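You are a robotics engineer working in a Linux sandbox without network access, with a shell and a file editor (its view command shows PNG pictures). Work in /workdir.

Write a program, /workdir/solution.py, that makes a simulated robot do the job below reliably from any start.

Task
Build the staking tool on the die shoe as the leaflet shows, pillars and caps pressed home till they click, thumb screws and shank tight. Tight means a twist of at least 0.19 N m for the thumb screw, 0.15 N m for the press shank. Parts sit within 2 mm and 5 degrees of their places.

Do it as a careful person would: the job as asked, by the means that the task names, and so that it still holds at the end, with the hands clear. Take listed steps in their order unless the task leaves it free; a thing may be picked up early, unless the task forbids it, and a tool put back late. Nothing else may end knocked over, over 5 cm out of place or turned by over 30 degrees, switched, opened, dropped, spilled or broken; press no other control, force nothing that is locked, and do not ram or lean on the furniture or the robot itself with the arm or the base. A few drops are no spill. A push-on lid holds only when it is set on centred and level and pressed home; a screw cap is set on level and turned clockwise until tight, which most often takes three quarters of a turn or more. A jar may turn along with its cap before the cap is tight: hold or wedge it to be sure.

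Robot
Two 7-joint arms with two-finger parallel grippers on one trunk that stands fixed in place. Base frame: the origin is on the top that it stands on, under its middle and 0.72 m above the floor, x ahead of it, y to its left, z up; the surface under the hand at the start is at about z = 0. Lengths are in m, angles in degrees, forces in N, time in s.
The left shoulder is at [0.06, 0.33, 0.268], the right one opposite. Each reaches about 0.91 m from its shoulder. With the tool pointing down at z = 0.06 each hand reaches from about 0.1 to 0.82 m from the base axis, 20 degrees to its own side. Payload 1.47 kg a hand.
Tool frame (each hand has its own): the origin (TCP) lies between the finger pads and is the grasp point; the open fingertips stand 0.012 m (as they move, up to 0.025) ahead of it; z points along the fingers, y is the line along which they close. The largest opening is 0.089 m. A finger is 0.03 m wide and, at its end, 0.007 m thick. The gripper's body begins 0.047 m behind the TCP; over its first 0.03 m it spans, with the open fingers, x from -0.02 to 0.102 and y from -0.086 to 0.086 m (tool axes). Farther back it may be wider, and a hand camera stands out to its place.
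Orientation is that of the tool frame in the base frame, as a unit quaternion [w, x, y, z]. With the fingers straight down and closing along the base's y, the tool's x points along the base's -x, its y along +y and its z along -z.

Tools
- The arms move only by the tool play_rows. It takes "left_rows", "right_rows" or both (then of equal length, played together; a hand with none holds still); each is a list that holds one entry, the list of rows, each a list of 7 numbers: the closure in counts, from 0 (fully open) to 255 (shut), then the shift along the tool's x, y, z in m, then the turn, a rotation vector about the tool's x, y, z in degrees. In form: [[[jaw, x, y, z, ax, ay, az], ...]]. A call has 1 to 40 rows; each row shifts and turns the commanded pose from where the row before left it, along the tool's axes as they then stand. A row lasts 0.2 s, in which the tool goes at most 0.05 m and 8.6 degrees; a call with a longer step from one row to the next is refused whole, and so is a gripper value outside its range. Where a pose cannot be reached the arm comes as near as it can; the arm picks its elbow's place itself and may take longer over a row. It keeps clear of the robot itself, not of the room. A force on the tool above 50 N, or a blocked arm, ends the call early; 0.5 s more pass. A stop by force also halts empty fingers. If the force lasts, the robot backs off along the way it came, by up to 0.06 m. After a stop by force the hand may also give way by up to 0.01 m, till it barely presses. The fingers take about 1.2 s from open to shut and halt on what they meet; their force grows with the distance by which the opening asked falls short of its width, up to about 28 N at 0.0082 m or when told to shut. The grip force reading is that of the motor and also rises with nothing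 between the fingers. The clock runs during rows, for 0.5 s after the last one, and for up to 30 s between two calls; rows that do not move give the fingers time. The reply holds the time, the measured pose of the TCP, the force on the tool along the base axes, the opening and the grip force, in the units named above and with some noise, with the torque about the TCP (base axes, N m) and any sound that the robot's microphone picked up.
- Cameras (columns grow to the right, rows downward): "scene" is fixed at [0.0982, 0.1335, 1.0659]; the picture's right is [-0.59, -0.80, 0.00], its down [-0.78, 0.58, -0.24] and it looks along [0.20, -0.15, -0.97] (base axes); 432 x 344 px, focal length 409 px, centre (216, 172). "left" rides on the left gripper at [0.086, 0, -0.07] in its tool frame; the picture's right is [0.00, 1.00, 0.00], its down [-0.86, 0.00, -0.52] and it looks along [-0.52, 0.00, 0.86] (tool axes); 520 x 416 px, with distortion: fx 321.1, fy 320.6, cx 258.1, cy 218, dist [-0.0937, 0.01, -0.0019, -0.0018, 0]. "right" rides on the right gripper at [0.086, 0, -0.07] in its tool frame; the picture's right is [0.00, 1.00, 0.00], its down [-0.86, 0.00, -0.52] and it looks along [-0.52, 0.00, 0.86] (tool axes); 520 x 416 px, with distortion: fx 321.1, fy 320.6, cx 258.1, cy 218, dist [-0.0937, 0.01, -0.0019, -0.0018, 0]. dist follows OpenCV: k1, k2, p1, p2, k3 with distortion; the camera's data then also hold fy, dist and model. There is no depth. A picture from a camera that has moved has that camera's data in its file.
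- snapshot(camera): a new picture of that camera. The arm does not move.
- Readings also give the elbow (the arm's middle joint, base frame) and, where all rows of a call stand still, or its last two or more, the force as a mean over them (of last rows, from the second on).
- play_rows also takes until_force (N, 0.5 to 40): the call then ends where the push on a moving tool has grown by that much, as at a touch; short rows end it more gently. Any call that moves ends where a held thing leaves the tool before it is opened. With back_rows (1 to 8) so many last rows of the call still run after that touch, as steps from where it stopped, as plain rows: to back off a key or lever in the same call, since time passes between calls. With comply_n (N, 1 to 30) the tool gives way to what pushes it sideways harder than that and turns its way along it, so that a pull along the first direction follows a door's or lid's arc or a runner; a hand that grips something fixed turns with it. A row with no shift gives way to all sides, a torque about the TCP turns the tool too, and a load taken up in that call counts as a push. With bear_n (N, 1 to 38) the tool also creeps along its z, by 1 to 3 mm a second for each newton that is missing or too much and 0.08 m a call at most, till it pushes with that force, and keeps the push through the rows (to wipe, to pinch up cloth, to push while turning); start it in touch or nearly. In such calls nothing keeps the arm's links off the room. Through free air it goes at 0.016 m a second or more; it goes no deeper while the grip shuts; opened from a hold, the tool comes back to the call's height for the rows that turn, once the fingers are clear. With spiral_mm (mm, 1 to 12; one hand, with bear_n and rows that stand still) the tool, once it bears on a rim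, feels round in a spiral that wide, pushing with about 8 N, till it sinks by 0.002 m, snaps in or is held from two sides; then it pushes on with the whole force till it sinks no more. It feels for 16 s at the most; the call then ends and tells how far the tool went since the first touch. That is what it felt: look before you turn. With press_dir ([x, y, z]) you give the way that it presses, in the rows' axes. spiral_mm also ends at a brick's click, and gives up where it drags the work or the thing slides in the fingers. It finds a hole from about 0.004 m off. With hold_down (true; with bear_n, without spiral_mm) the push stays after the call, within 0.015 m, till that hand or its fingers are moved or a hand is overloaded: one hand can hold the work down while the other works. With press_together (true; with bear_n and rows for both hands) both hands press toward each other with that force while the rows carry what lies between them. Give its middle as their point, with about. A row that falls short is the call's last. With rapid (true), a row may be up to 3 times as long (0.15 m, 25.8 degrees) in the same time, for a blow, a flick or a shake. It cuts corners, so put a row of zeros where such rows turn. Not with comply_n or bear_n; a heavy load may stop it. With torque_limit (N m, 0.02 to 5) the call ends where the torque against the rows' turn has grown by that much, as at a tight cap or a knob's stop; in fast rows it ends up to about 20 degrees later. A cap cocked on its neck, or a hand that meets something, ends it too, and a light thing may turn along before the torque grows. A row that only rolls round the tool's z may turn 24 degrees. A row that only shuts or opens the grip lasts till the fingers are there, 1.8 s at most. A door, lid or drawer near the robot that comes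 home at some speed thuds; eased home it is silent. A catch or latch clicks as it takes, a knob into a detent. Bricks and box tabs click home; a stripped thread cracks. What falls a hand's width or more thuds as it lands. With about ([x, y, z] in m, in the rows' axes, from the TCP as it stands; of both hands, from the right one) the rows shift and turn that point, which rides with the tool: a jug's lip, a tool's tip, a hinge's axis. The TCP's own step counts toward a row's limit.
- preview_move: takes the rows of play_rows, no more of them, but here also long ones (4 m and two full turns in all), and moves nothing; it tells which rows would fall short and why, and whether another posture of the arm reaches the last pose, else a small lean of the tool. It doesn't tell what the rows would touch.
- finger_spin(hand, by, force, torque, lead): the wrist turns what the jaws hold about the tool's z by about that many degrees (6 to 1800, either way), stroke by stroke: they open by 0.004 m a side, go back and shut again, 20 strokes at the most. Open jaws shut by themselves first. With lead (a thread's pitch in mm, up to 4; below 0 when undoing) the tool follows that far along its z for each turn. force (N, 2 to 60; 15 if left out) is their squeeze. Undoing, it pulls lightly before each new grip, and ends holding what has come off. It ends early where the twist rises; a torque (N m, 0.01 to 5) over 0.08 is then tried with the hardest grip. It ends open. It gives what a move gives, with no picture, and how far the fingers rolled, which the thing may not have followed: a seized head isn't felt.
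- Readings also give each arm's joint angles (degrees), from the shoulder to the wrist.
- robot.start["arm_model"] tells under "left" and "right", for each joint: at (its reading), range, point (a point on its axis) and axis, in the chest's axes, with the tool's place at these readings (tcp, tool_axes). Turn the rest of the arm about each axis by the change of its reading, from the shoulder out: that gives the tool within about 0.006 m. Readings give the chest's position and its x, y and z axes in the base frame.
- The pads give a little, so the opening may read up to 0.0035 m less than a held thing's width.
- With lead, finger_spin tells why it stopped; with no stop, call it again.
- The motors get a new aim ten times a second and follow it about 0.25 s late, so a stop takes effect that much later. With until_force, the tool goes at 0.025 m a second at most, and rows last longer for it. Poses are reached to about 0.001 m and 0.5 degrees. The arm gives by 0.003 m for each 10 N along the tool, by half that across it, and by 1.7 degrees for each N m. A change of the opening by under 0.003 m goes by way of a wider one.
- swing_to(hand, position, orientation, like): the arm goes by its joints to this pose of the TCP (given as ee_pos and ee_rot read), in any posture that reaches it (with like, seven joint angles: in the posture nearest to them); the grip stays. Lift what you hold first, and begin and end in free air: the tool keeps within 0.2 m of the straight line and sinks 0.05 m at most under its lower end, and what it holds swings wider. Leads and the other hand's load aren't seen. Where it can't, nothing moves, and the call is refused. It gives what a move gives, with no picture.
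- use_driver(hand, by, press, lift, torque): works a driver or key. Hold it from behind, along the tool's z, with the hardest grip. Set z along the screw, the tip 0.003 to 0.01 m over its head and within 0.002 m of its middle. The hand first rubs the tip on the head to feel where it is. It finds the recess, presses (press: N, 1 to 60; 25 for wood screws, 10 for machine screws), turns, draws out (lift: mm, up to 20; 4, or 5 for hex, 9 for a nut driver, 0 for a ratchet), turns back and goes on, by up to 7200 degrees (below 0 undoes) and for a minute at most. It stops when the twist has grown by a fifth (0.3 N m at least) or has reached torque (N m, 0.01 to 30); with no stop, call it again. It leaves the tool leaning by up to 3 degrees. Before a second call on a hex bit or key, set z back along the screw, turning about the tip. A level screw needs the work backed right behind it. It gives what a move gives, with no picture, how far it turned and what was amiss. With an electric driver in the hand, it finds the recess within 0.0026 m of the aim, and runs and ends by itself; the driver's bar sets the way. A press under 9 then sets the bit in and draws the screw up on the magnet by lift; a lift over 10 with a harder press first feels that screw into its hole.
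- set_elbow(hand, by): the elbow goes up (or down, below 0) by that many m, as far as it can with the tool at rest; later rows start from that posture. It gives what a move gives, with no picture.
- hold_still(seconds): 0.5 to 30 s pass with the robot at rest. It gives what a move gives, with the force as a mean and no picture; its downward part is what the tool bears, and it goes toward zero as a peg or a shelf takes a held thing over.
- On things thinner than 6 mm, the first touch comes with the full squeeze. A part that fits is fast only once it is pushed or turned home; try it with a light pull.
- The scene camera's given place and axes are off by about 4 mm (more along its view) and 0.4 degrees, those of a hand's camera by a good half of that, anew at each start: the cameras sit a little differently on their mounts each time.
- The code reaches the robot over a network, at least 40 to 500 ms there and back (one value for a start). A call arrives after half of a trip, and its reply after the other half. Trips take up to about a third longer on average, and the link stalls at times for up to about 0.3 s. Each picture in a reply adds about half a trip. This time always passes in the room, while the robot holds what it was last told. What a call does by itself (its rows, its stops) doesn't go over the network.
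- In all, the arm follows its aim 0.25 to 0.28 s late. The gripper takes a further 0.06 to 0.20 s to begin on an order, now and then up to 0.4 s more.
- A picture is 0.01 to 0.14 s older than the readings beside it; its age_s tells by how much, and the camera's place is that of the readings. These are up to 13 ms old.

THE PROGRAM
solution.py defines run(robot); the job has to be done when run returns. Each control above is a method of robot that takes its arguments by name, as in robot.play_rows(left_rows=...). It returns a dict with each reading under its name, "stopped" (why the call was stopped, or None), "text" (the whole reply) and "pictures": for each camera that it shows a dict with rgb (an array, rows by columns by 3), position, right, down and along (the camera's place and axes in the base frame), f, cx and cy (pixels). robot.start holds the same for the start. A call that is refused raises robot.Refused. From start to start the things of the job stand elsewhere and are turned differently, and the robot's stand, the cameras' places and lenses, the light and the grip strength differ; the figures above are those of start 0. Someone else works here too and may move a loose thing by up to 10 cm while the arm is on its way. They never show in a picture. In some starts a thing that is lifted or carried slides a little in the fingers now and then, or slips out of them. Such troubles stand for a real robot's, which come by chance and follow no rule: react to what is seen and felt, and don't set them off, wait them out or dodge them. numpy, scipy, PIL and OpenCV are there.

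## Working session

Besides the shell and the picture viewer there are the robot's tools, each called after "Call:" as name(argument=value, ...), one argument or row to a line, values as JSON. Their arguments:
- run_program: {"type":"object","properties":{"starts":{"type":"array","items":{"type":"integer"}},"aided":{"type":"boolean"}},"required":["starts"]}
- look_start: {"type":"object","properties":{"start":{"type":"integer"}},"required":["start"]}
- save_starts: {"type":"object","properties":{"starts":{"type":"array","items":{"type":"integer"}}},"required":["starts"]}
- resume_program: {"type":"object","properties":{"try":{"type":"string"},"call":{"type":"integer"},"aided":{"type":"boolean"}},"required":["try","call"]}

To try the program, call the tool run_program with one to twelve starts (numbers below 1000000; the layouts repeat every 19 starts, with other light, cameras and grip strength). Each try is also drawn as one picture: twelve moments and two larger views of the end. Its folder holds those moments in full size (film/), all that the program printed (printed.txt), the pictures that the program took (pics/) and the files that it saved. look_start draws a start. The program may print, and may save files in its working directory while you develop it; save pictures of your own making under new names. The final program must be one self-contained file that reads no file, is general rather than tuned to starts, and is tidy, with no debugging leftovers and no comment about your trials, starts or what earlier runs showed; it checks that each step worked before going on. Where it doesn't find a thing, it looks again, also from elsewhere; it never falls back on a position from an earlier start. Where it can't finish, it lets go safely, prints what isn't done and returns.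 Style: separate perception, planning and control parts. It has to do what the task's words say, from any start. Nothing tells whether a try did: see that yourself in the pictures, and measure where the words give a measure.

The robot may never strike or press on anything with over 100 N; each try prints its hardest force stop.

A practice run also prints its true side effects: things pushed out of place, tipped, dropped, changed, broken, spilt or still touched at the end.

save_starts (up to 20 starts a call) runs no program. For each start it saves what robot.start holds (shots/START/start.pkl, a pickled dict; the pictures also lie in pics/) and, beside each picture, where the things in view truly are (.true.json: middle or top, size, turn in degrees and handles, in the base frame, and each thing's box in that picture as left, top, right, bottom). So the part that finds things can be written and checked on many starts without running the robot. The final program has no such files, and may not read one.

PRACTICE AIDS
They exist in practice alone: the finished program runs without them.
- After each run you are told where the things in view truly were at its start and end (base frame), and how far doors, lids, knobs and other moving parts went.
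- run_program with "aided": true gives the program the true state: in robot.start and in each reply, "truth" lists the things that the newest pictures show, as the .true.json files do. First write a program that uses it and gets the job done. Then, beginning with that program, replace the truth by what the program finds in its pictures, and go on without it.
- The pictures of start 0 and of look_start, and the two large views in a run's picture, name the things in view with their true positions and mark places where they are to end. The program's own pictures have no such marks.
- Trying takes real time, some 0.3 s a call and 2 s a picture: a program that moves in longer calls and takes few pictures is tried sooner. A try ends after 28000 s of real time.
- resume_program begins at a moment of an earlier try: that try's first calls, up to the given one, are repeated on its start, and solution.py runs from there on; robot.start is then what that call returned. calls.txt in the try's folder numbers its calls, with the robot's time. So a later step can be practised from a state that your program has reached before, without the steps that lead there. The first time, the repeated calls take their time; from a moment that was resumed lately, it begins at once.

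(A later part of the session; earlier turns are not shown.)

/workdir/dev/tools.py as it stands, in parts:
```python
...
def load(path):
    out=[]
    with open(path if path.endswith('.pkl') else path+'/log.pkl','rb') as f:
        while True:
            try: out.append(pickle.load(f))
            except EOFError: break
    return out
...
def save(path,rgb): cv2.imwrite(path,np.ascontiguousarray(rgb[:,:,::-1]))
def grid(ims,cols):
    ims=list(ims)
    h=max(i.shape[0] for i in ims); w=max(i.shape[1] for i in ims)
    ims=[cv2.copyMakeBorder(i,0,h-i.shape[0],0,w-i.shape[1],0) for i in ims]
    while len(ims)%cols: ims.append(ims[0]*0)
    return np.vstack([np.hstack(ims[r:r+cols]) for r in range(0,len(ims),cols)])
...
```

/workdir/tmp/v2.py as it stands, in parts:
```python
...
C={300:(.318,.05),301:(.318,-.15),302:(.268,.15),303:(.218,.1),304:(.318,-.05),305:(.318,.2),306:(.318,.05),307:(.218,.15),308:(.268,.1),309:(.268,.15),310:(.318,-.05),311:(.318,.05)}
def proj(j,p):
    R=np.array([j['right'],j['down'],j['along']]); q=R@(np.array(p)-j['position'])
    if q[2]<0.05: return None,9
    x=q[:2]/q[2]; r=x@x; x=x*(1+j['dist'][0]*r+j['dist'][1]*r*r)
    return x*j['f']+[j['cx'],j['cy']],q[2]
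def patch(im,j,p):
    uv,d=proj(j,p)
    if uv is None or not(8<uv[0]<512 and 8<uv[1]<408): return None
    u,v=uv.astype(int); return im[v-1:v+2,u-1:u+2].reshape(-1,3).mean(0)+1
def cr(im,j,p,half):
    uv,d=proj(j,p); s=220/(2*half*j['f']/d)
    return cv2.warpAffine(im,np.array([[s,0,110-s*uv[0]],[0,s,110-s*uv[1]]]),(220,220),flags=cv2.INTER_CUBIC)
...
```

View /workdir/tmp/x.png

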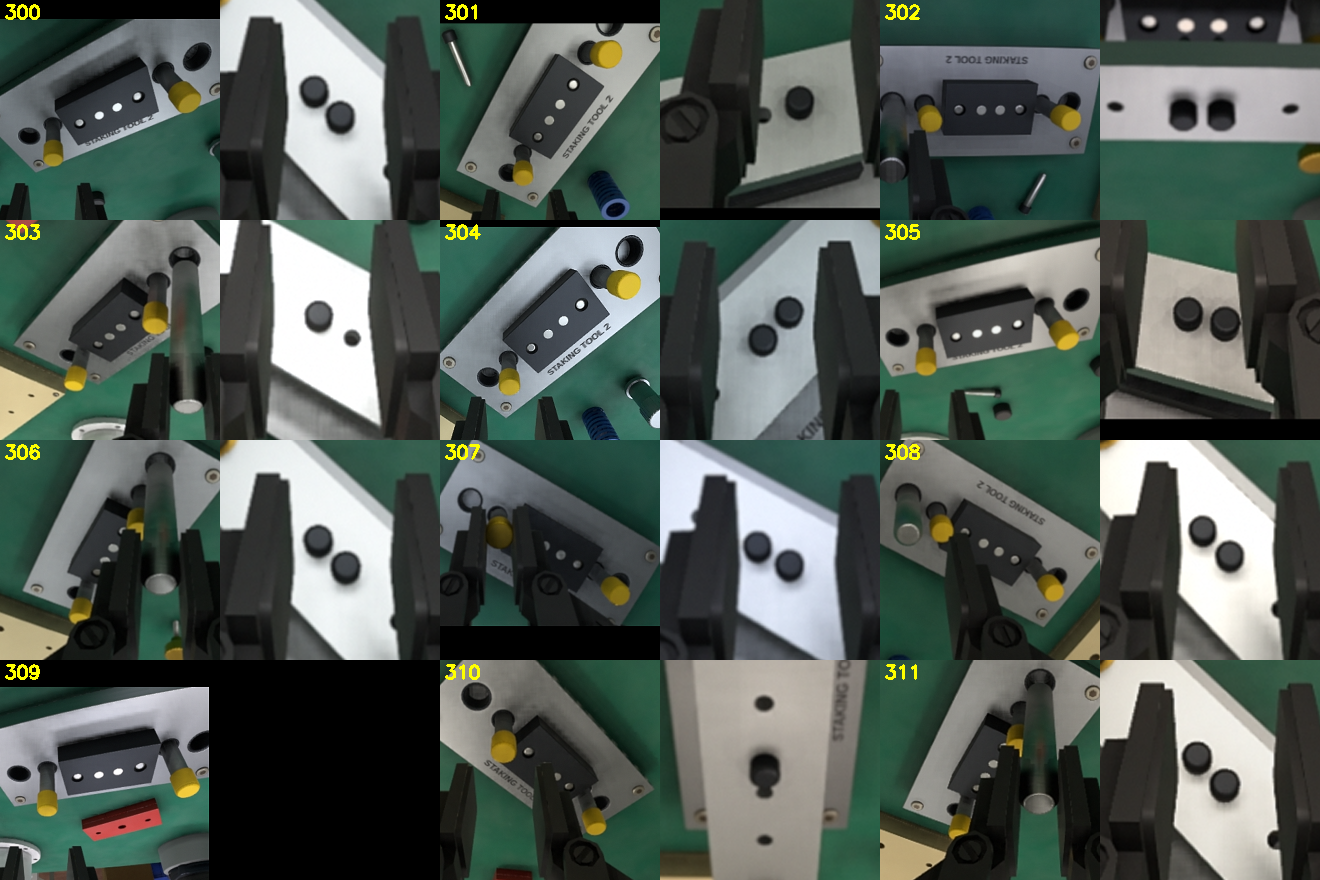

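```bash
cd /workdir; export OMP_NUM_THREADS=1; sed '/^ims=\[\]/,$d' tmp/v2.py > tmp/v3.py; cat >> tmp/v3.py <<'EOF'
ims=[]
for s in (301,303,309,310):
    d=glob.glob('runs/04[23]_start%d'%s)[0]; x,y=C[s]; row=[]; reds=0
    for p in sorted(glob.glob(d+'/pics/*_[lr]*.png'),key=lambda p:int(re.match(r'\d+',p.split('/')[-1])[0])):
        j=json.load(open(p[:-3]+'json')); im=cv2.imread(p)[...,::-1].copy()
        t=patch(im,j,(x,y,0.085))
        if t is None or proj(j,(x,y,0.085))[1]>0.3: continue
        c=cr(im,j,(x,y,0.082),0.04); f=c[60:160,60:160].astype(int)
        red=((f[...,0]>1.7*f[...,1])&(f[...,0]>60)).mean()>0.3; c=c.copy()
        cv2.putText(c,'%d #%s'%(s,p.split('/')[-1].split('_')[0]),(4,18),0,0.6,(255,255,0),2); row.append((red,c))
    k=next(i for i in range(20,len(row)) if row[i][0] and sum(r for r,_ in row[i:i+4])>=3)
    ims+=[c for _,c in row[k-5:k+1]]
save('tmp/x.png',grid(ims,6))
EOF
python tmp/v3.py
```

```text
(no output)
```

View /workdir/tmp/x.png

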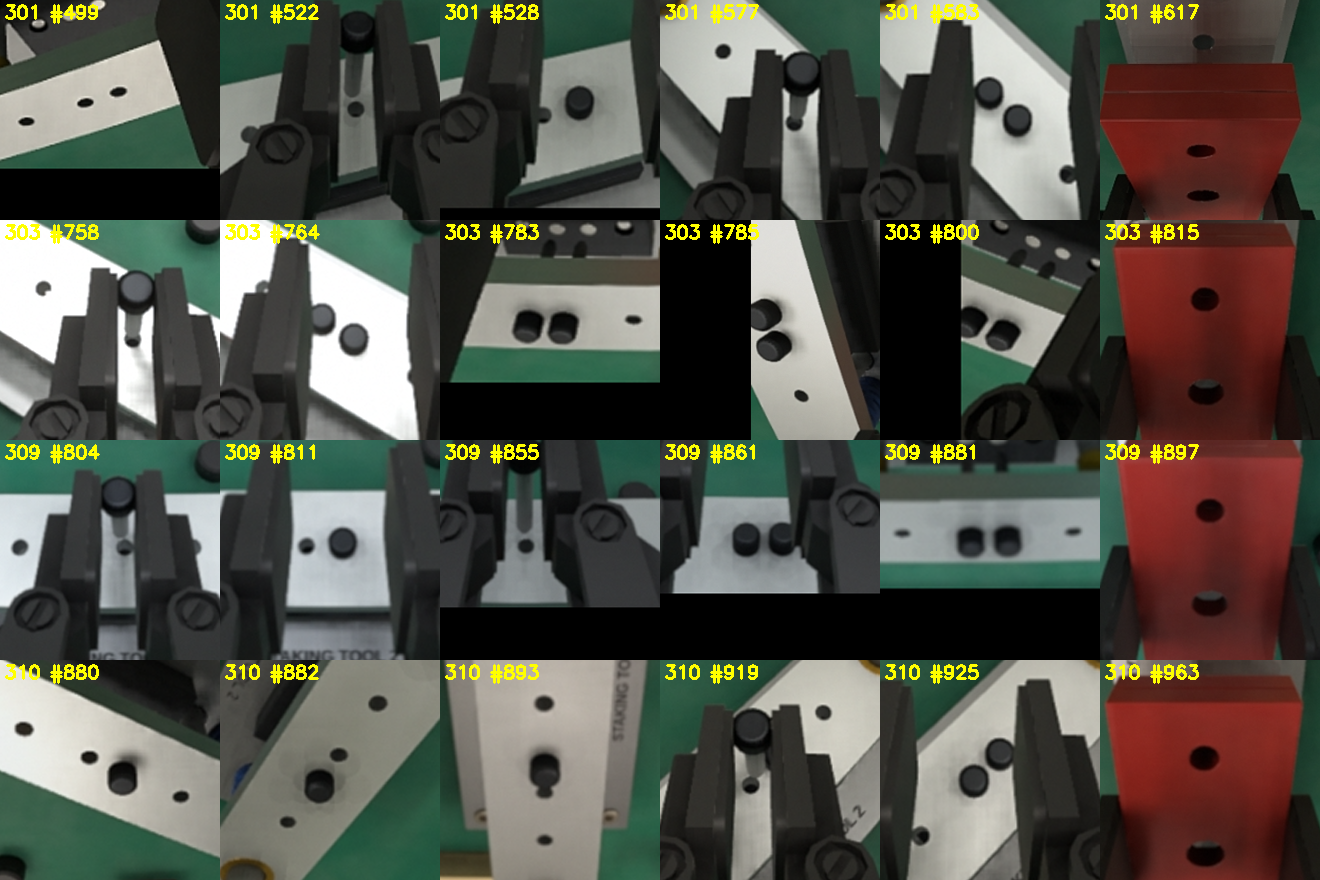

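Call:
run_program(
  starts=[312,313,314,315,316,317,318],
)

```text
start 312: the program ran to its end; ended at 2989 s after 1418 calls; force stops 0; side effects: none; picture: runs/044_start312/film.png
truly, at the start (base frame, m): anvil block middle [0.172, -0.264, 0.008], turned -46.0 degrees; punch plate middle [0.382, -0.219, 0.006], turned 69.0 degrees; backing plate middle [0.136, -0.433, 0.008], turned -97.0 degrees; dowel pin middle [0.523, 0.133, 0.015], turned -123.0 degrees; die spring middle [0.274, -0.386, 0.024], turned 161.0 degrees; staking punch middle [0.426, -0.075, 0.004], turned 159.0 degrees; dowel pin middle [0.433, 0.149, 0.015], turned -166.0 degrees; die spring middle [0.37, -0.461, 0.024], turned 173.0 degrees; staking punch middle [0.346, -0.078, 0.004], turned 53.0 degrees; guide pillar middle [0.373, 0.235, 0.05], turned -90.0 degrees; thumb screw middle [0.333, 0.271, 0.02], turned 86.0 degrees; pillar cap middle [0.183, -0.189, 0.008], turned -174.0 degrees; guide pillar middle [0.373, 0.185, 0.05], turned -90.0 degrees; pillar cap middle [0.227, -0.376, 0.008], turned -106.0 degrees; press shank middle [0.438, -0.207, 0.028], turned -167.0 degrees; leaflet middle [0.58, -0.125, 0.133], turned -89.0 degrees
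truly, at the end (base frame, m): anvil block middle [0.269, -0.1, 0.028], turned 90.0 degrees; punch plate middle [0.268, -0.1, 0.074], turned 90.0 degrees; backing plate middle [0.268, -0.1, 0.088], turned 90.0 degrees; die spring middle [0.268, -0.173, 0.044], turned 177.0 degrees; thumb screw middle [0.268, -0.067, 0.094], turned 40.0 degrees; pillar cap middle [0.268, -0.172, 0.094], turned -78.0 degrees; thumb screw middle [0.268, -0.133, 0.094], turned -174.0 degrees; pillar cap middle [0.268, -0.028, 0.094], turned -93.0 degrees; press shank middle [0.268, -0.1, 0.117], turned -178.0 degrees; narrow yellow plug middle [0.239, -0.815, 0.004], turned 0.0 degrees
Trouble with the dowel pin: stopped in row 11 (left hand): the held thing left the tool; the commanded pose is now the measured one
No view from there: stopped in row 2 (left hand): the held thing left the tool; the commanded pose is now the measured one
Trouble with the dowel pin: it doesn't go in
Trouble with the dowel pin: there is no clear way
Trouble with the dowel pin: there is no clear way
Done: fit the dowel pin
Done: fit the dowel pin
Done: fit the anvil block
Done: fit the stop post
Done: fit the stop post
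Done: fit the guide pillar
Done: fit the guide pillar
Done: fit the die spring
Done: fit the die spring
Done: fit the punch plate
Done: fit the staking punch
Trouble with the staking punch: stopped in row 1 (left hand): the held thing left the tool; the commanded pose is now the measured one
Done: fit the staking punch
Done: fit the backing plate
Done: fit the thumb screw
Done: fit the thumb screw
Done: fasten the thumb screw
Done: fasten the thumb screw
Done: fit the press shank
Done: fasten the press shank
Done: fit the pillar cap
Done: fit the pillar cap

start 313: the program ran to its end; ended at 1729 s after 833 calls; force stops 0; side effects: none; picture: runs/044_start313/film.png
truly, at the start (base frame, m): anvil block middle [0.188, -0.113, 0.008], turned -1.0 degrees; punch plate middle [0.442, -0.339, 0.006], turned -91.0 degrees; backing plate middle [0.242, -0.486, 0.008], turned -120.0 degrees; dowel pin middle [0.455, 0.229, 0.015], turned 12.0 degrees; stop post middle [0.195, 0.207, 0.029], turned -168.0 degrees; staking punch middle [0.468, 0.013, 0.004], turned 172.0 degrees; dowel pin middle [0.279, 0.117, 0.015], turned 156.0 degrees; stop post middle [0.189, -0.04, 0.029], turned -72.0 degrees; die spring middle [0.317, -0.394, 0.024], turned 56.0 degrees; staking punch middle [0.401, 0.063, 0.004], turned -17.0 degrees; guide pillar middle [0.423, 0.285, 0.05], turned -90.0 degrees; thumb screw middle [0.406, -0.107, 0.02], turned -165.0 degrees; pillar cap middle [0.358, -0.456, 0.008], turned 70.0 degrees; guide pillar middle [0.423, 0.235, 0.05], turned -90.0 degrees; thumb screw middle [0.237, 0.049, 0.02], turned -19.0 degrees; pillar cap middle [0.53, -0.291, 0.008], turned -85.0 degrees
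truly, at the end (base frame, m): anvil block middle [0.318, -0.051, 0.028], turned -90.0 degrees; punch plate middle [0.318, -0.049, 0.074], turned 91.0 degrees; backing plate middle [0.318, -0.05, 0.088], turned 90.0 degrees; die spring middle [0.318, 0.022, 0.044], turned 162.0 degrees; guide pillar middle [0.318, 0.022, 0.05], turned -134.0 degrees; thumb screw middle [0.318, -0.016, 0.094], turned -172.0 degrees; pillar cap middle [0.318, 0.022, 0.094], turned 12.0 degrees; guide pillar middle [0.318, -0.122, 0.05], turned -134.0 degrees; thumb screw middle [0.318, -0.082, 0.094], turned -51.0 degrees; press shank middle [0.318, -0.05, 0.117], turned 55.0 degrees
Done: fit the dowel pin
Done: fit the dowel pin
Done: fit the anvil block
Done: fit the stop post
Done: fit the stop post
Done: fit the guide pillar
Done: fit the guide pillar
Done: fit the die spring
Done: fit the die spring
Done: fit the punch plate
Done: fit the staking punch
Done: fit the staking punch
Done: fit the backing plate
Done: fit the thumb screw
Done: fit the thumb screw
Done: fasten the thumb screw
Done: fasten the thumb screw
Done: fit the press shank
Done: fasten the press shank
Done: fit the pillar cap
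Done: fit the pillar cap

start 314: the program ran to its end; ended at 1872 s after 928 calls; force stops 0; side effects: none; picture: runs/044_start314/film.png
truly, at the start (base frame, m): anvil block middle [0.536, -0.293, 0.008], turned -5.0 degrees; punch plate middle [0.416, -0.2, 0.006], turned 104.0 degrees; backing plate middle [0.281, -0.377, 0.008], turned 40.0 degrees; dowel pin middle [0.407, -0.009, 0.015], turned 81.0 degrees; stop post middle [0.566, 0.333, 0.029], turned -120.0 degrees; die spring middle [0.38, -0.047, 0.024], turned 36.0 degrees; staking punch middle [0.385, 0.458, 0.004], turned 60.0 degrees; stop post middle [0.085, 0.205, 0.029], turned 12.0 degrees; die spring middle [0.083, -0.223, 0.024], turned -45.0 degrees; staking punch middle [0.46, 0.298, 0.004], turned 118.0 degrees; guide pillar middle [0.373, 0.335, 0.05], turned -90.0 degrees; thumb screw middle [0.211, 0.102, 0.02], turned 178.0 degrees; pillar cap middle [0.351, 0.104, 0.008], turned -7.0 degrees; guide pillar middle [0.373, 0.285, 0.05], turned -90.0 degrees; thumb screw middle [0.118, 0.004, 0.02], turned 93.0 degrees; pillar cap middle [0.291, -0.2, 0.008], turned -11.0 degrees
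truly, at the end (base frame, m): anvil block middle [0.268, 0.0, 0.028], turned -90.0 degrees; punch plate middle [0.268, 0.0, 0.074], turned 90.0 degrees; backing plate middle [0.268, -0.001, 0.088], turned -90.0 degrees; thumb screw middle [0.268, 0.033, 0.094], turned 104.0 degrees; pillar cap middle [0.268, -0.072, 0.094], turned -163.0 degrees; thumb screw middle [0.268, -0.033, 0.094], turned 62.0 degrees; pillar cap middle [0.268, 0.072, 0.094], turned -27.0 degrees; press shank middle [0.268, -0.001, 0.117], turned 114.0 degrees
Done: fit the dowel pin
Done: fit the dowel pin
Done: fit the anvil block
Done: fit the stop post
Done: fit the stop post
Done: fit the guide pillar
Done: fit the guide pillar
Done: fit the die spring
Done: fit the die spring
Done: fit the punch plate
Done: fit the staking punch
Done: fit the staking punch
Done: fit the backing plate
Done: fit the thumb screw
Done: fit the thumb screw
Done: fasten the thumb screw
Done: fasten the thumb screw
Done: fit the press shank
Done: fasten the press shank
Done: fit the pillar cap
Done: fit the pillar cap

start 315: the program ran to its end; ended at 1977 s after 964 calls; force stops 0; side effects: none; picture: runs/044_start315/film.png
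truly, at the start (base frame, m): anvil block middle [0.48, -0.222, 0.008], turned 168.0 degrees; punch plate middle [0.391, -0.088, 0.006], turned -84.0 degrees; backing plate middle [0.164, -0.072, 0.008], turned -91.0 degrees; dowel pin middle [0.344, 0.186, 0.015], turned -98.0 degrees; stop post middle [0.355, 0.041, 0.029], turned -34.0 degrees; die spring middle [0.232, -0.238, 0.024], turned -99.0 degrees; staking punch middle [0.187, 0.532, 0.004], turned -78.0 degrees; dowel pin middle [0.467, 0.348, 0.015], turned 158.0 degrees; stop post middle [0.34, 0.14, 0.029], turned 140.0 degrees; die spring middle [0.302, -0.35, 0.024], turned 65.0 degrees; staking punch middle [0.543, 0.288, 0.004], turned 94.0 degrees; guide pillar middle [0.373, 0.435, 0.05], turned -90.0 degrees; thumb screw middle [0.173, 0.182, 0.02], turned -157.0 degrees; pillar cap middle [0.429, 0.052, 0.008], turned 52.0 degrees; guide pillar middle [0.373, 0.385, 0.05], turned -90.0 degrees; thumb screw middle [0.165, 0.031, 0.02], turned -98.0 degrees
truly, at the end (base frame, m): anvil block middle [0.268, 0.1, 0.028], turned -90.0 degrees; punch plate middle [0.268, 0.1, 0.074], turned -90.0 degrees; backing plate middle [0.268, 0.099, 0.088], turned -90.0 degrees; die spring middle [0.269, 0.028, 0.044], turned -111.0 degrees; die spring middle [0.268, 0.172, 0.044], turned 163.0 degrees; thumb screw middle [0.268, 0.067, 0.094], turned 169.0 degrees; pillar cap middle [0.268, 0.028, 0.094], turned 110.0 degrees; thumb screw middle [0.268, 0.133, 0.094], turned -114.0 degrees; pillar cap middle [0.268, 0.172, 0.094], turned -60.0 degrees; press shank middle [0.268, 0.099, 0.117], turned -174.0 degrees
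Done: fit the dowel pin
Done: fit the dowel pin
Done: fit the anvil block
Done: fit the stop post
Done: fit the stop post
Done: fit the guide pillar
Done: fit the guide pillar
Done: fit the die spring
Done: fit the die spring
Done: fit the punch plate
Done: fit the staking punch
Done: fit the staking punch
Done: fit the backing plate
Done: fit the thumb screw
Done: fit the thumb screw
Done: fasten the thumb screw
Done: fasten the thumb screw
Done: fit the press shank
Done: fasten the press shank
Done: fit the pillar cap
Done: fit the pillar cap

start 316: the program ran to its end; ended at 3253 s after 1377 calls; force stops 0; side effects: none; picture: runs/044_start316/film.png
truly, at the start (base frame, m): anvil block middle [0.099, 0.085, 0.008], turned 97.0 degrees; punch plate middle [0.429, -0.302, 0.006], turned 82.0 degrees; backing plate middle [0.286, -0.31, 0.008], turned -180.0 degrees; dowel pin middle [0.402, 0.15, 0.015], turned 170.0 degrees; stop post middle [0.363, 0.138, 0.029], turned 159.0 degrees; die spring middle [0.395, -0.157, 0.024], turned 154.0 degrees; staking punch middle [0.152, 0.182, 0.004], turned 103.0 degrees; dowel pin middle [0.409, 0.302, 0.015], turned 53.0 degrees; stop post middle [0.393, 0.09, 0.029], turned 53.0 degrees; die spring middle [0.306, -0.097, 0.024], turned -136.0 degrees; staking punch middle [0.153, 0.324, 0.004], turned 158.0 degrees; guide pillar middle [0.373, 0.435, 0.05], turned -90.0 degrees; thumb screw middle [0.205, 0.047, 0.02], turned 156.0 degrees; pillar cap middle [0.387, -0.075, 0.008], turned -29.0 degrees; guide pillar middle [0.373, 0.385, 0.05], turned -90.0 degrees; thumb screw middle [0.215, 0.181, 0.02], turned 62.0 degrees
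truly, at the end (base frame, m): anvil block middle [0.269, 0.1, 0.028], turned 90.0 degrees; punch plate middle [0.268, 0.099, 0.074], turned 89.0 degrees; backing plate middle [0.268, 0.099, 0.088], turned 89.0 degrees; dowel pin middle [0.268, 0.077, 0.019], turned -166.0 degrees; stop post middle [0.268, 0.053, 0.033], turned 167.0 degrees; die spring middle [0.269, 0.028, 0.044], turned -171.0 degrees; thumb screw middle [0.268, 0.066, 0.094], turned -159.0 degrees; pillar cap middle [0.268, 0.172, 0.094], turned 18.0 degrees; guide pillar middle [0.268, 0.028, 0.05], turned -108.0 degrees; thumb screw middle [0.268, 0.132, 0.094], turned 25.0 degrees; pillar cap middle [0.268, 0.028, 0.094], turned -115.0 degrees; press shank middle [0.268, 0.099, 0.117], turned -59.0 degrees
Done: fit the dowel pin
Done: fit the dowel pin
Done: fit the anvil block
Done: fit the stop post
Trouble with the stop post: stopped in row 1 (right hand): the held thing left the tool; the commanded pose is now the measured one
Done: fit the stop post
Done: fit the guide pillar
Done: fit the guide pillar
Done: fit the die spring
Done: fit the die spring
Done: fit the punch plate
Done: fit the staking punch
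Trouble with the staking punch: stopped in row 10 (right hand): the held thing left the tool; the commanded pose is now the measured one
Done: fit the staking punch
Done: fit the backing plate
Done: fit the thumb screw
Trouble with the thumb screw: stopped in row 5 (left hand): the held thing left the tool; the commanded pose is now the measured one
Done: fit the thumb screw
Done: fasten the thumb screw
Done: fasten the thumb screw
Done: fit the press shank
Done: fasten the press shank
Done: fit the pillar cap
Done: fit the pillar cap

start 317: the program ran to its end; ended at 1817 s after 838 calls; force stops 0; side effects: none; picture: runs/044_start317/film.png
truly, at the start (base frame, m): anvil block middle [0.214, -0.19, 0.008], turned 115.0 degrees; punch plate middle [0.467, -0.214, 0.006], turned -86.0 degrees; backing plate middle [0.445, -0.003, 0.008], turned 38.0 degrees; stop post middle [0.258, 0.194, 0.029], turned -35.0 degrees; die spring middle [0.4, -0.152, 0.024], turned 170.0 degrees; staking punch middle [0.445, 0.142, 0.004], turned 137.0 degrees; stop post middle [0.497, 0.075, 0.029], turned -13.0 degrees; die spring middle [0.379, -0.362, 0.024], turned 51.0 degrees; staking punch middle [0.516, 0.328, 0.004], turned 144.0 degrees; guide pillar middle [0.423, 0.385, 0.05], turned -90.0 degrees; thumb screw middle [0.243, 0.016, 0.02], turned 145.0 degrees; guide pillar middle [0.423, 0.335, 0.05], turned -90.0 degrees; thumb screw middle [0.354, 0.418, 0.02], turned 111.0 degrees; pillar cap middle [0.553, -0.244, 0.008], turned 28.0 degrees; press shank middle [0.456, -0.053, 0.028], turned 131.0 degrees; leaflet middle [0.629, 0.078, 0.133], turned -90.0 degrees
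truly, at the end (base frame, m): punch plate middle [0.318, 0.05, 0.074], turned -90.0 degrees; backing plate middle [0.318, 0.05, 0.088], turned 90.0 degrees; die spring middle [0.319, -0.022, 0.044], turned -134.0 degrees; die spring middle [0.317, 0.122, 0.044], turned 78.0 degrees; thumb screw middle [0.318, 0.017, 0.094], turned 123.0 degrees; pillar cap middle [0.318, -0.022, 0.094], turned -104.0 degrees; press shank middle [0.318, 0.05, 0.117], turned 127.0 degrees
Done: fit the dowel pin
Done: fit the dowel pin
Done: fit the anvil block
Done: fit the stop post
Done: fit the stop post
Trouble with the guide pillar: stopped in row 11 (left hand): the held thing left the tool; the commanded pose is now the measured one
Done: fit the guide pillar
Done: fit the guide pillar
Done: fit the die spring
Trouble with the die spring: stopped in row 5 (right hand): the held thing left the tool; the commanded pose is now the measured one
Done: fit the die spring
Done: fit the punch plate
Done: fit the staking punch
Done: fit the staking punch
Done: fit the backing plate
Done: fit the thumb screw
Done: fit the thumb screw
Done: fasten the thumb screw
Done: fasten the thumb screw
Done: fit the press shank
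Done: fasten the press shank
Done: fit the pillar cap
Done: fit the pillar cap

start 318: the program ran to its end; ended at 1941 s after 916 calls; force stops 0; side effects: none; picture: runs/044_start318/film.png
truly, at the start (base frame, m): anvil block middle [0.452, 0.125, 0.008], turned 52.0 degrees; punch plate middle [0.472, -0.137, 0.006], turned 74.0 degrees; backing plate middle [0.453, 0.016, 0.008], turned -142.0 degrees; dowel pin middle [0.255, 0.478, 0.015], turned 113.0 degrees; stop post middle [0.376, 0.213, 0.029], turned -105.0 degrees; die spring middle [0.355, 0.043, 0.024], turned -98.0 degrees; staking punch middle [0.24, 0.286, 0.004], turned -9.0 degrees; dowel pin middle [0.497, 0.214, 0.015], turned -140.0 degrees; stop post middle [0.377, 0.274, 0.029], turned 142.0 degrees; die spring middle [0.356, -0.185, 0.024], turned 109.0 degrees; staking punch middle [0.513, 0.473, 0.004], turned -112.0 degrees; guide pillar middle [0.423, 0.535, 0.05], turned -90.0 degrees; thumb screw middle [0.2, 0.284, 0.02], turned -21.0 degrees; guide pillar middle [0.423, 0.485, 0.05], turned -90.0 degrees; thumb screw middle [0.462, 0.529, 0.02], turned 30.0 degrees; press shank middle [0.215, 0.116, 0.028], turned -141.0 degrees
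truly, at the end (base frame, m): anvil block middle [0.318, 0.2, 0.028], turned 90.0 degrees; punch plate middle [0.318, 0.2, 0.074], turned 90.0 degrees; backing plate middle [0.318, 0.2, 0.088], turned -89.0 degrees; die spring middle [0.318, 0.128, 0.044], turned -56.0 degrees; stop post middle [0.318, 0.153, 0.033], turned 139.0 degrees; die spring middle [0.318, 0.272, 0.044], turned -54.0 degrees; thumb screw middle [0.318, 0.167, 0.094], turned -45.0 degrees; pillar cap middle [0.318, 0.128, 0.094], turned -128.0 degrees; guide pillar middle [0.318, 0.128, 0.05], turned -161.0 degrees; thumb screw middle [0.318, 0.233, 0.094], turned -33.0 degrees; pillar cap middle [0.318, 0.272, 0.094], turned -83.0 degrees; press shank middle [0.318, 0.2, 0.117], turned -143.0 degrees
Done: fit the dowel pin
Done: fit the dowel pin
Done: fit the anvil block
Done: fit the stop post
Done: fit the stop post
Done: fit the guide pillar
Done: fit the guide pillar
Done: fit the die spring
Done: fit the die spring
Done: fit the punch plate
Done: fit the staking punch
Done: fit the staking punch
Done: fit the backing plate
Done: fit the thumb screw
Done: fit the thumb screw
Done: fasten the thumb screw
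Done: fasten the thumb screw
Done: fit the press shank
Done: fasten the press shank
Done: fit the pillar cap
Done: fit the pillar cap
```

```bash
cd /workdir; export OMP_NUM_THREADS=1; sed '/^ims=\[\]/,$d' tmp/v2.py > tmp/v4.py; cat >> tmp/v4.py <<'EOF'
C={312:(.268,-.1),313:(.318,-.05),314:(.268,0),315:(.268,.1),316:(.268,.1),317:(.318,.05),318:(.318,.2)}
ims=[]
for s,(x,y) in C.items():
    d='runs/044_start%d'%s; row=[]; a=None
    for p in sorted(glob.glob(d+'/pics/*_[lr]*.png'),key=lambda p:int(re.match(r'\d+',p.split('/')[-1])[0])):
        j=json.load(open(p[:-3]+'json')); im=cv2.imread(p)[...,::-1].copy(); lastim=im
        t=patch(im,j,(x,y,0.085))
        tops=[patch(im,j,(x,y+k*0.047,0.062)) for k in(-1,1)]
        if a is None and proj(j,(x,y,0.05))[1]<0.33 and all(u is not None and u[0]>1.8*u[2] and u[1]>1.5*u[2] and u[0]>u[1] for u in tops): a=cr(im,j,(x,y,0.035),0.07)
        if t is None or proj(j,(x,y,0.085))[1]>0.3: continue
        c=cr(im,j,(x,y,0.082),0.04); f=c[60:160,60:160].astype(int)
        row.append((((f[...,0]>1.7*f[...,1])&(f[...,0]>60)).mean()>0.3,c))
    k=next(i for i in range(20,len(row)) if row[i][0] and sum(r for r,_ in row[i:i+4])>=3)
    end=cv2.imread(sorted(glob.glob(d+'/film/*.png'))[-1])[...,::-1]
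    a=(np.zeros((220,220,3),np.uint8) if a is None else a).copy(); cv2.putText(a,str(s),(4,18),0,0.6,(255,255,0),2)
    ims+=[a,row[k-2][1],row[k-1][1],row[-6][1],cv2.resize(lastim,(220,220),interpolation=cv2.INTER_AREA),cv2.resize(end,(220,220),interpolation=cv2.INTER_AREA)]
save('tmp/x.png',grid(ims,6))
EOF
python tmp/v4.py; grep -c "left the tool" runs/04[234]_start*/printed.txt | sed 's/.*start//; s/.printed.txt//' | tr '\n' ' '; echo; cat runs/04[234]_start*/printed.txt | grep -v ^Done | sed -E 's/^Trouble with the [a-z ]+: //; s/stopped.*left the tool.*/DROP/' | sort | uniq -c; md5sum solution.py runs/044_start318/solution.py
```

```text
300:0 301:0 302:3 303:0 304:0 305:0 306:0 307:3 308:0 309:3 310:0 311:0 312:3 313:0 314:0 315:0 316:3 317:2 318:0 
     16 DROP
      1 No view from there: DROP
      1 it came free only with a long pull, and needs a new grip
      1 it doesn't go in
      4 it is no longer between the fingers
      1 the fingers didn't close on it as expected
      2 the hand met something on its way down
      2 there is no clear way
      1 there is no way to grip it or to push it
e72b21a6b61ae263d00f57a08cbf2c5c  solution.py
e72b21a6b61ae263d00f57a08cbf2c5c  runs/044_start318/solution.py
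```

View /workdir/tmp/x.png

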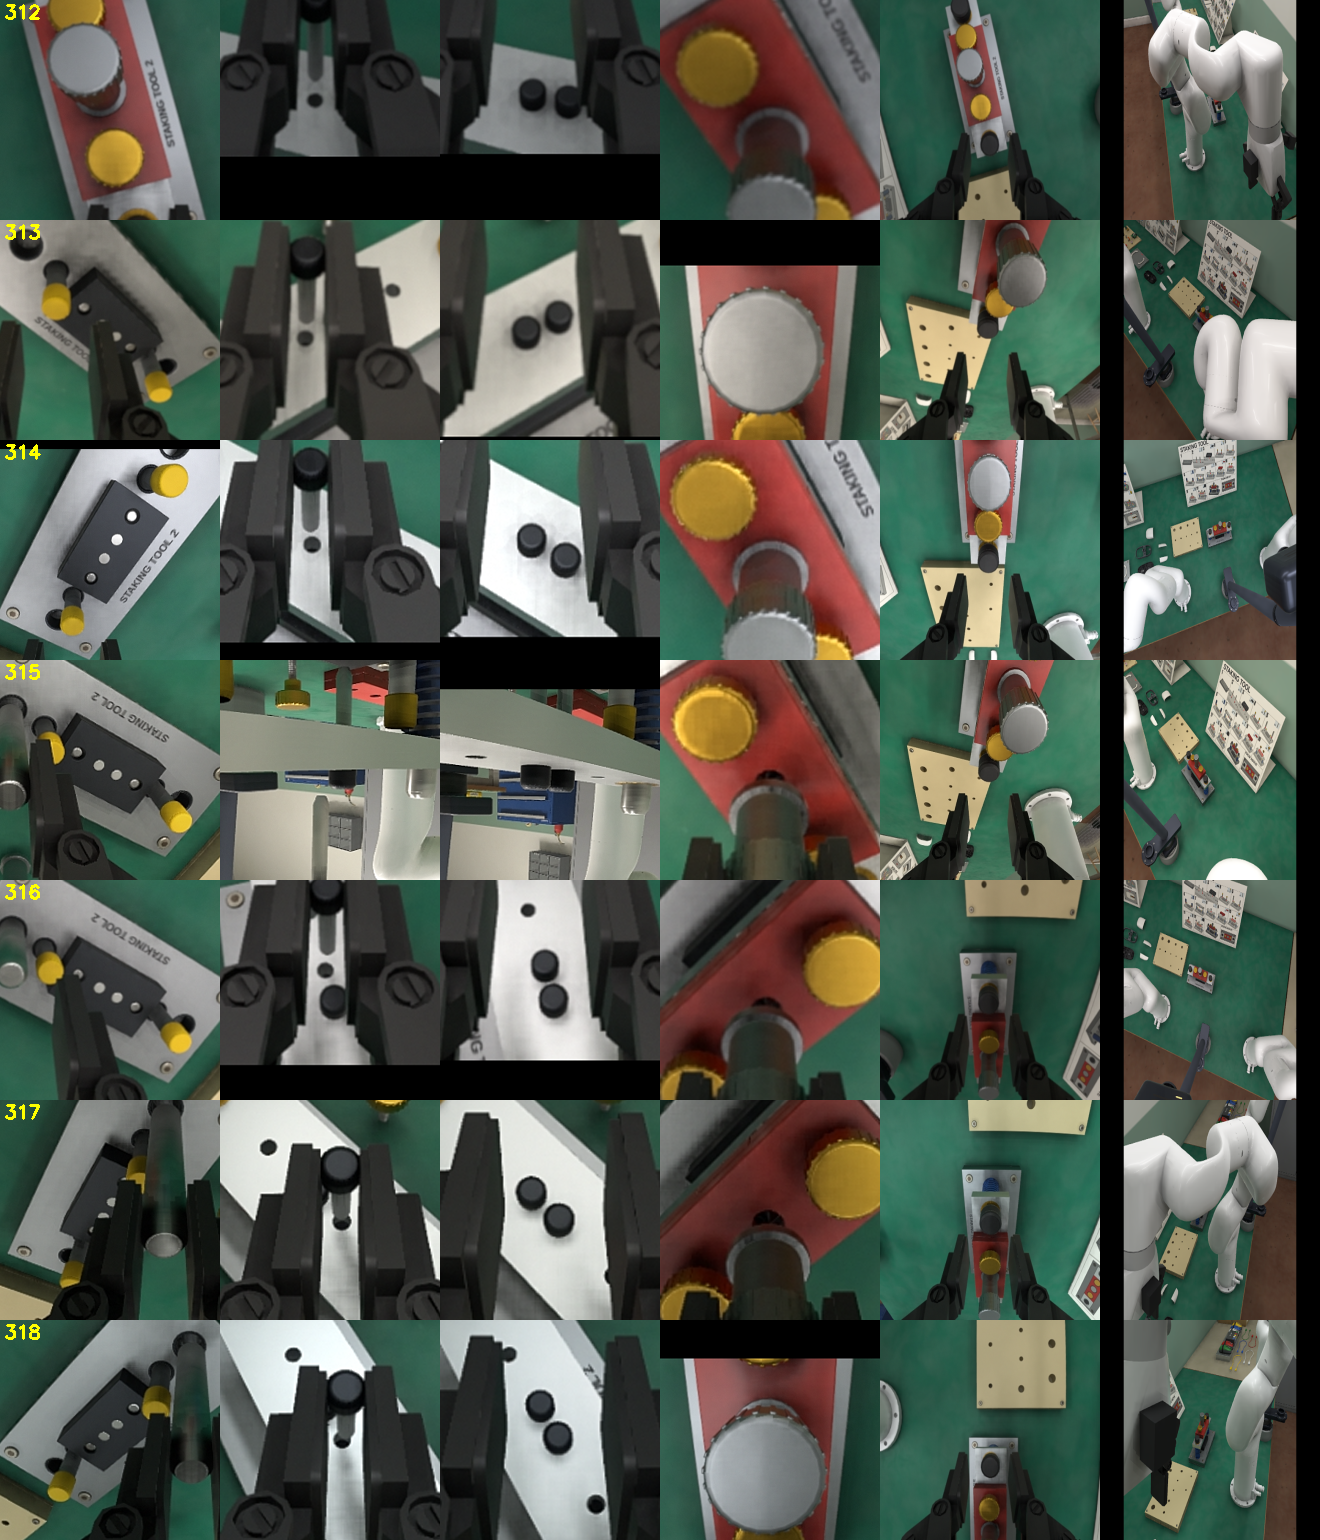

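```bash
cd /workdir; export OMP_NUM_THREADS=1; sed '/^ims=\[\]/,$d' tmp/v2.py > tmp/v5.py; cat >> tmp/v5.py <<'EOF'
def crops(s,pt,half,far):
    out=[]
    for p in sorted(glob.glob('runs/044_start%d/pics/*_[lr]*.png'%s),key=lambda p:int(re.match(r'\d+',p.split('/')[-1])[0])):
        j=json.load(open(p[:-3]+'json')); im=cv2.imread(p)[...,::-1].copy()
        if patch(im,j,pt) is None or proj(j,pt)[1]>far: continue
        c=cr(im,j,pt,half).copy(); f=c[70:150,70:150].astype(int)
        cv2.putText(c,'%d #%s'%(s,p.split('/')[-1].split('_')[0]),(4,18),0,0.6,(255,255,0),2); out.append((((f[...,0]>1.7*f[...,1])&(f[...,0]>60)).mean(),int(p.split('/')[-1].split('_')[0]),c))
    return out
a=crops(312,(.268,-.1,.03),0.06,0.28); print([n for _,n,_ in a])
a=[c for r,n,c in a if 480<n<900]; a=a[::max(1,len(a)//18)][:18]
b=[c for _,_,c in crops(313,(.318,-.122,.095),0.035,0.35)][-6:]
save('tmp/x.png',grid(b+a,6))
EOF
python tmp/v5.py
```

```text
[59, 62, 65, 106, 109, 112, 137, 147, 150, 174, 181, 187, 199, 201, 203, 206, 208, 222, 225, 237, 248, 251, 253, 257, 263, 265, 270, 278, 282, 286, 290, 294, 300, 305, 310, 315, 321, 328, 370, 390, 402, 404, 424, 440, 442, 456, 468, 470, 472, 474, 481, 489, 495, 524, 540, 560, 571, 573, 575, 577, 592, 625, 631, 654, 714, 720, 741, 757, 764, 794, 801, 829, 836, 862, 870, 915, 922, 948, 956, 961, 983, 988, 995, 999, 1001, 1008, 1016, 1022, 1033, 1134, 1141, 1160, 1162, 1164, 1166, 1169, 1171, 1183, 1190, 1193, 1195, 1221, 1226, 1231, 1237, 1242, 1247, 1252, 1257, 1262, 1267, 1272, 1277, 1282, 1287, 1292, 1299, 1341, 1343, 1376, 1384, 1404, 1408, 1423, 1430, 1473, 1480]
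```

View /workdir/tmp/x.png

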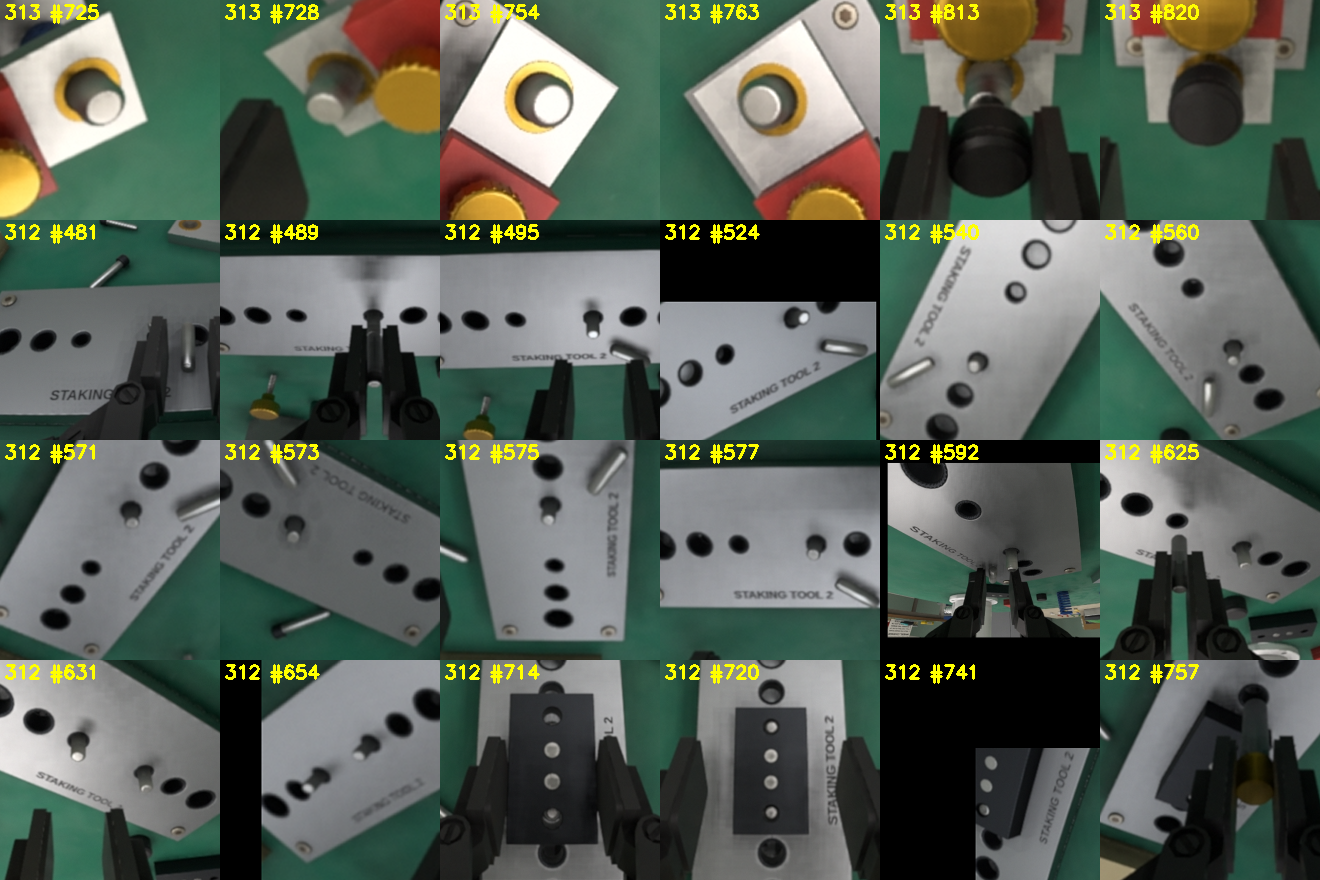

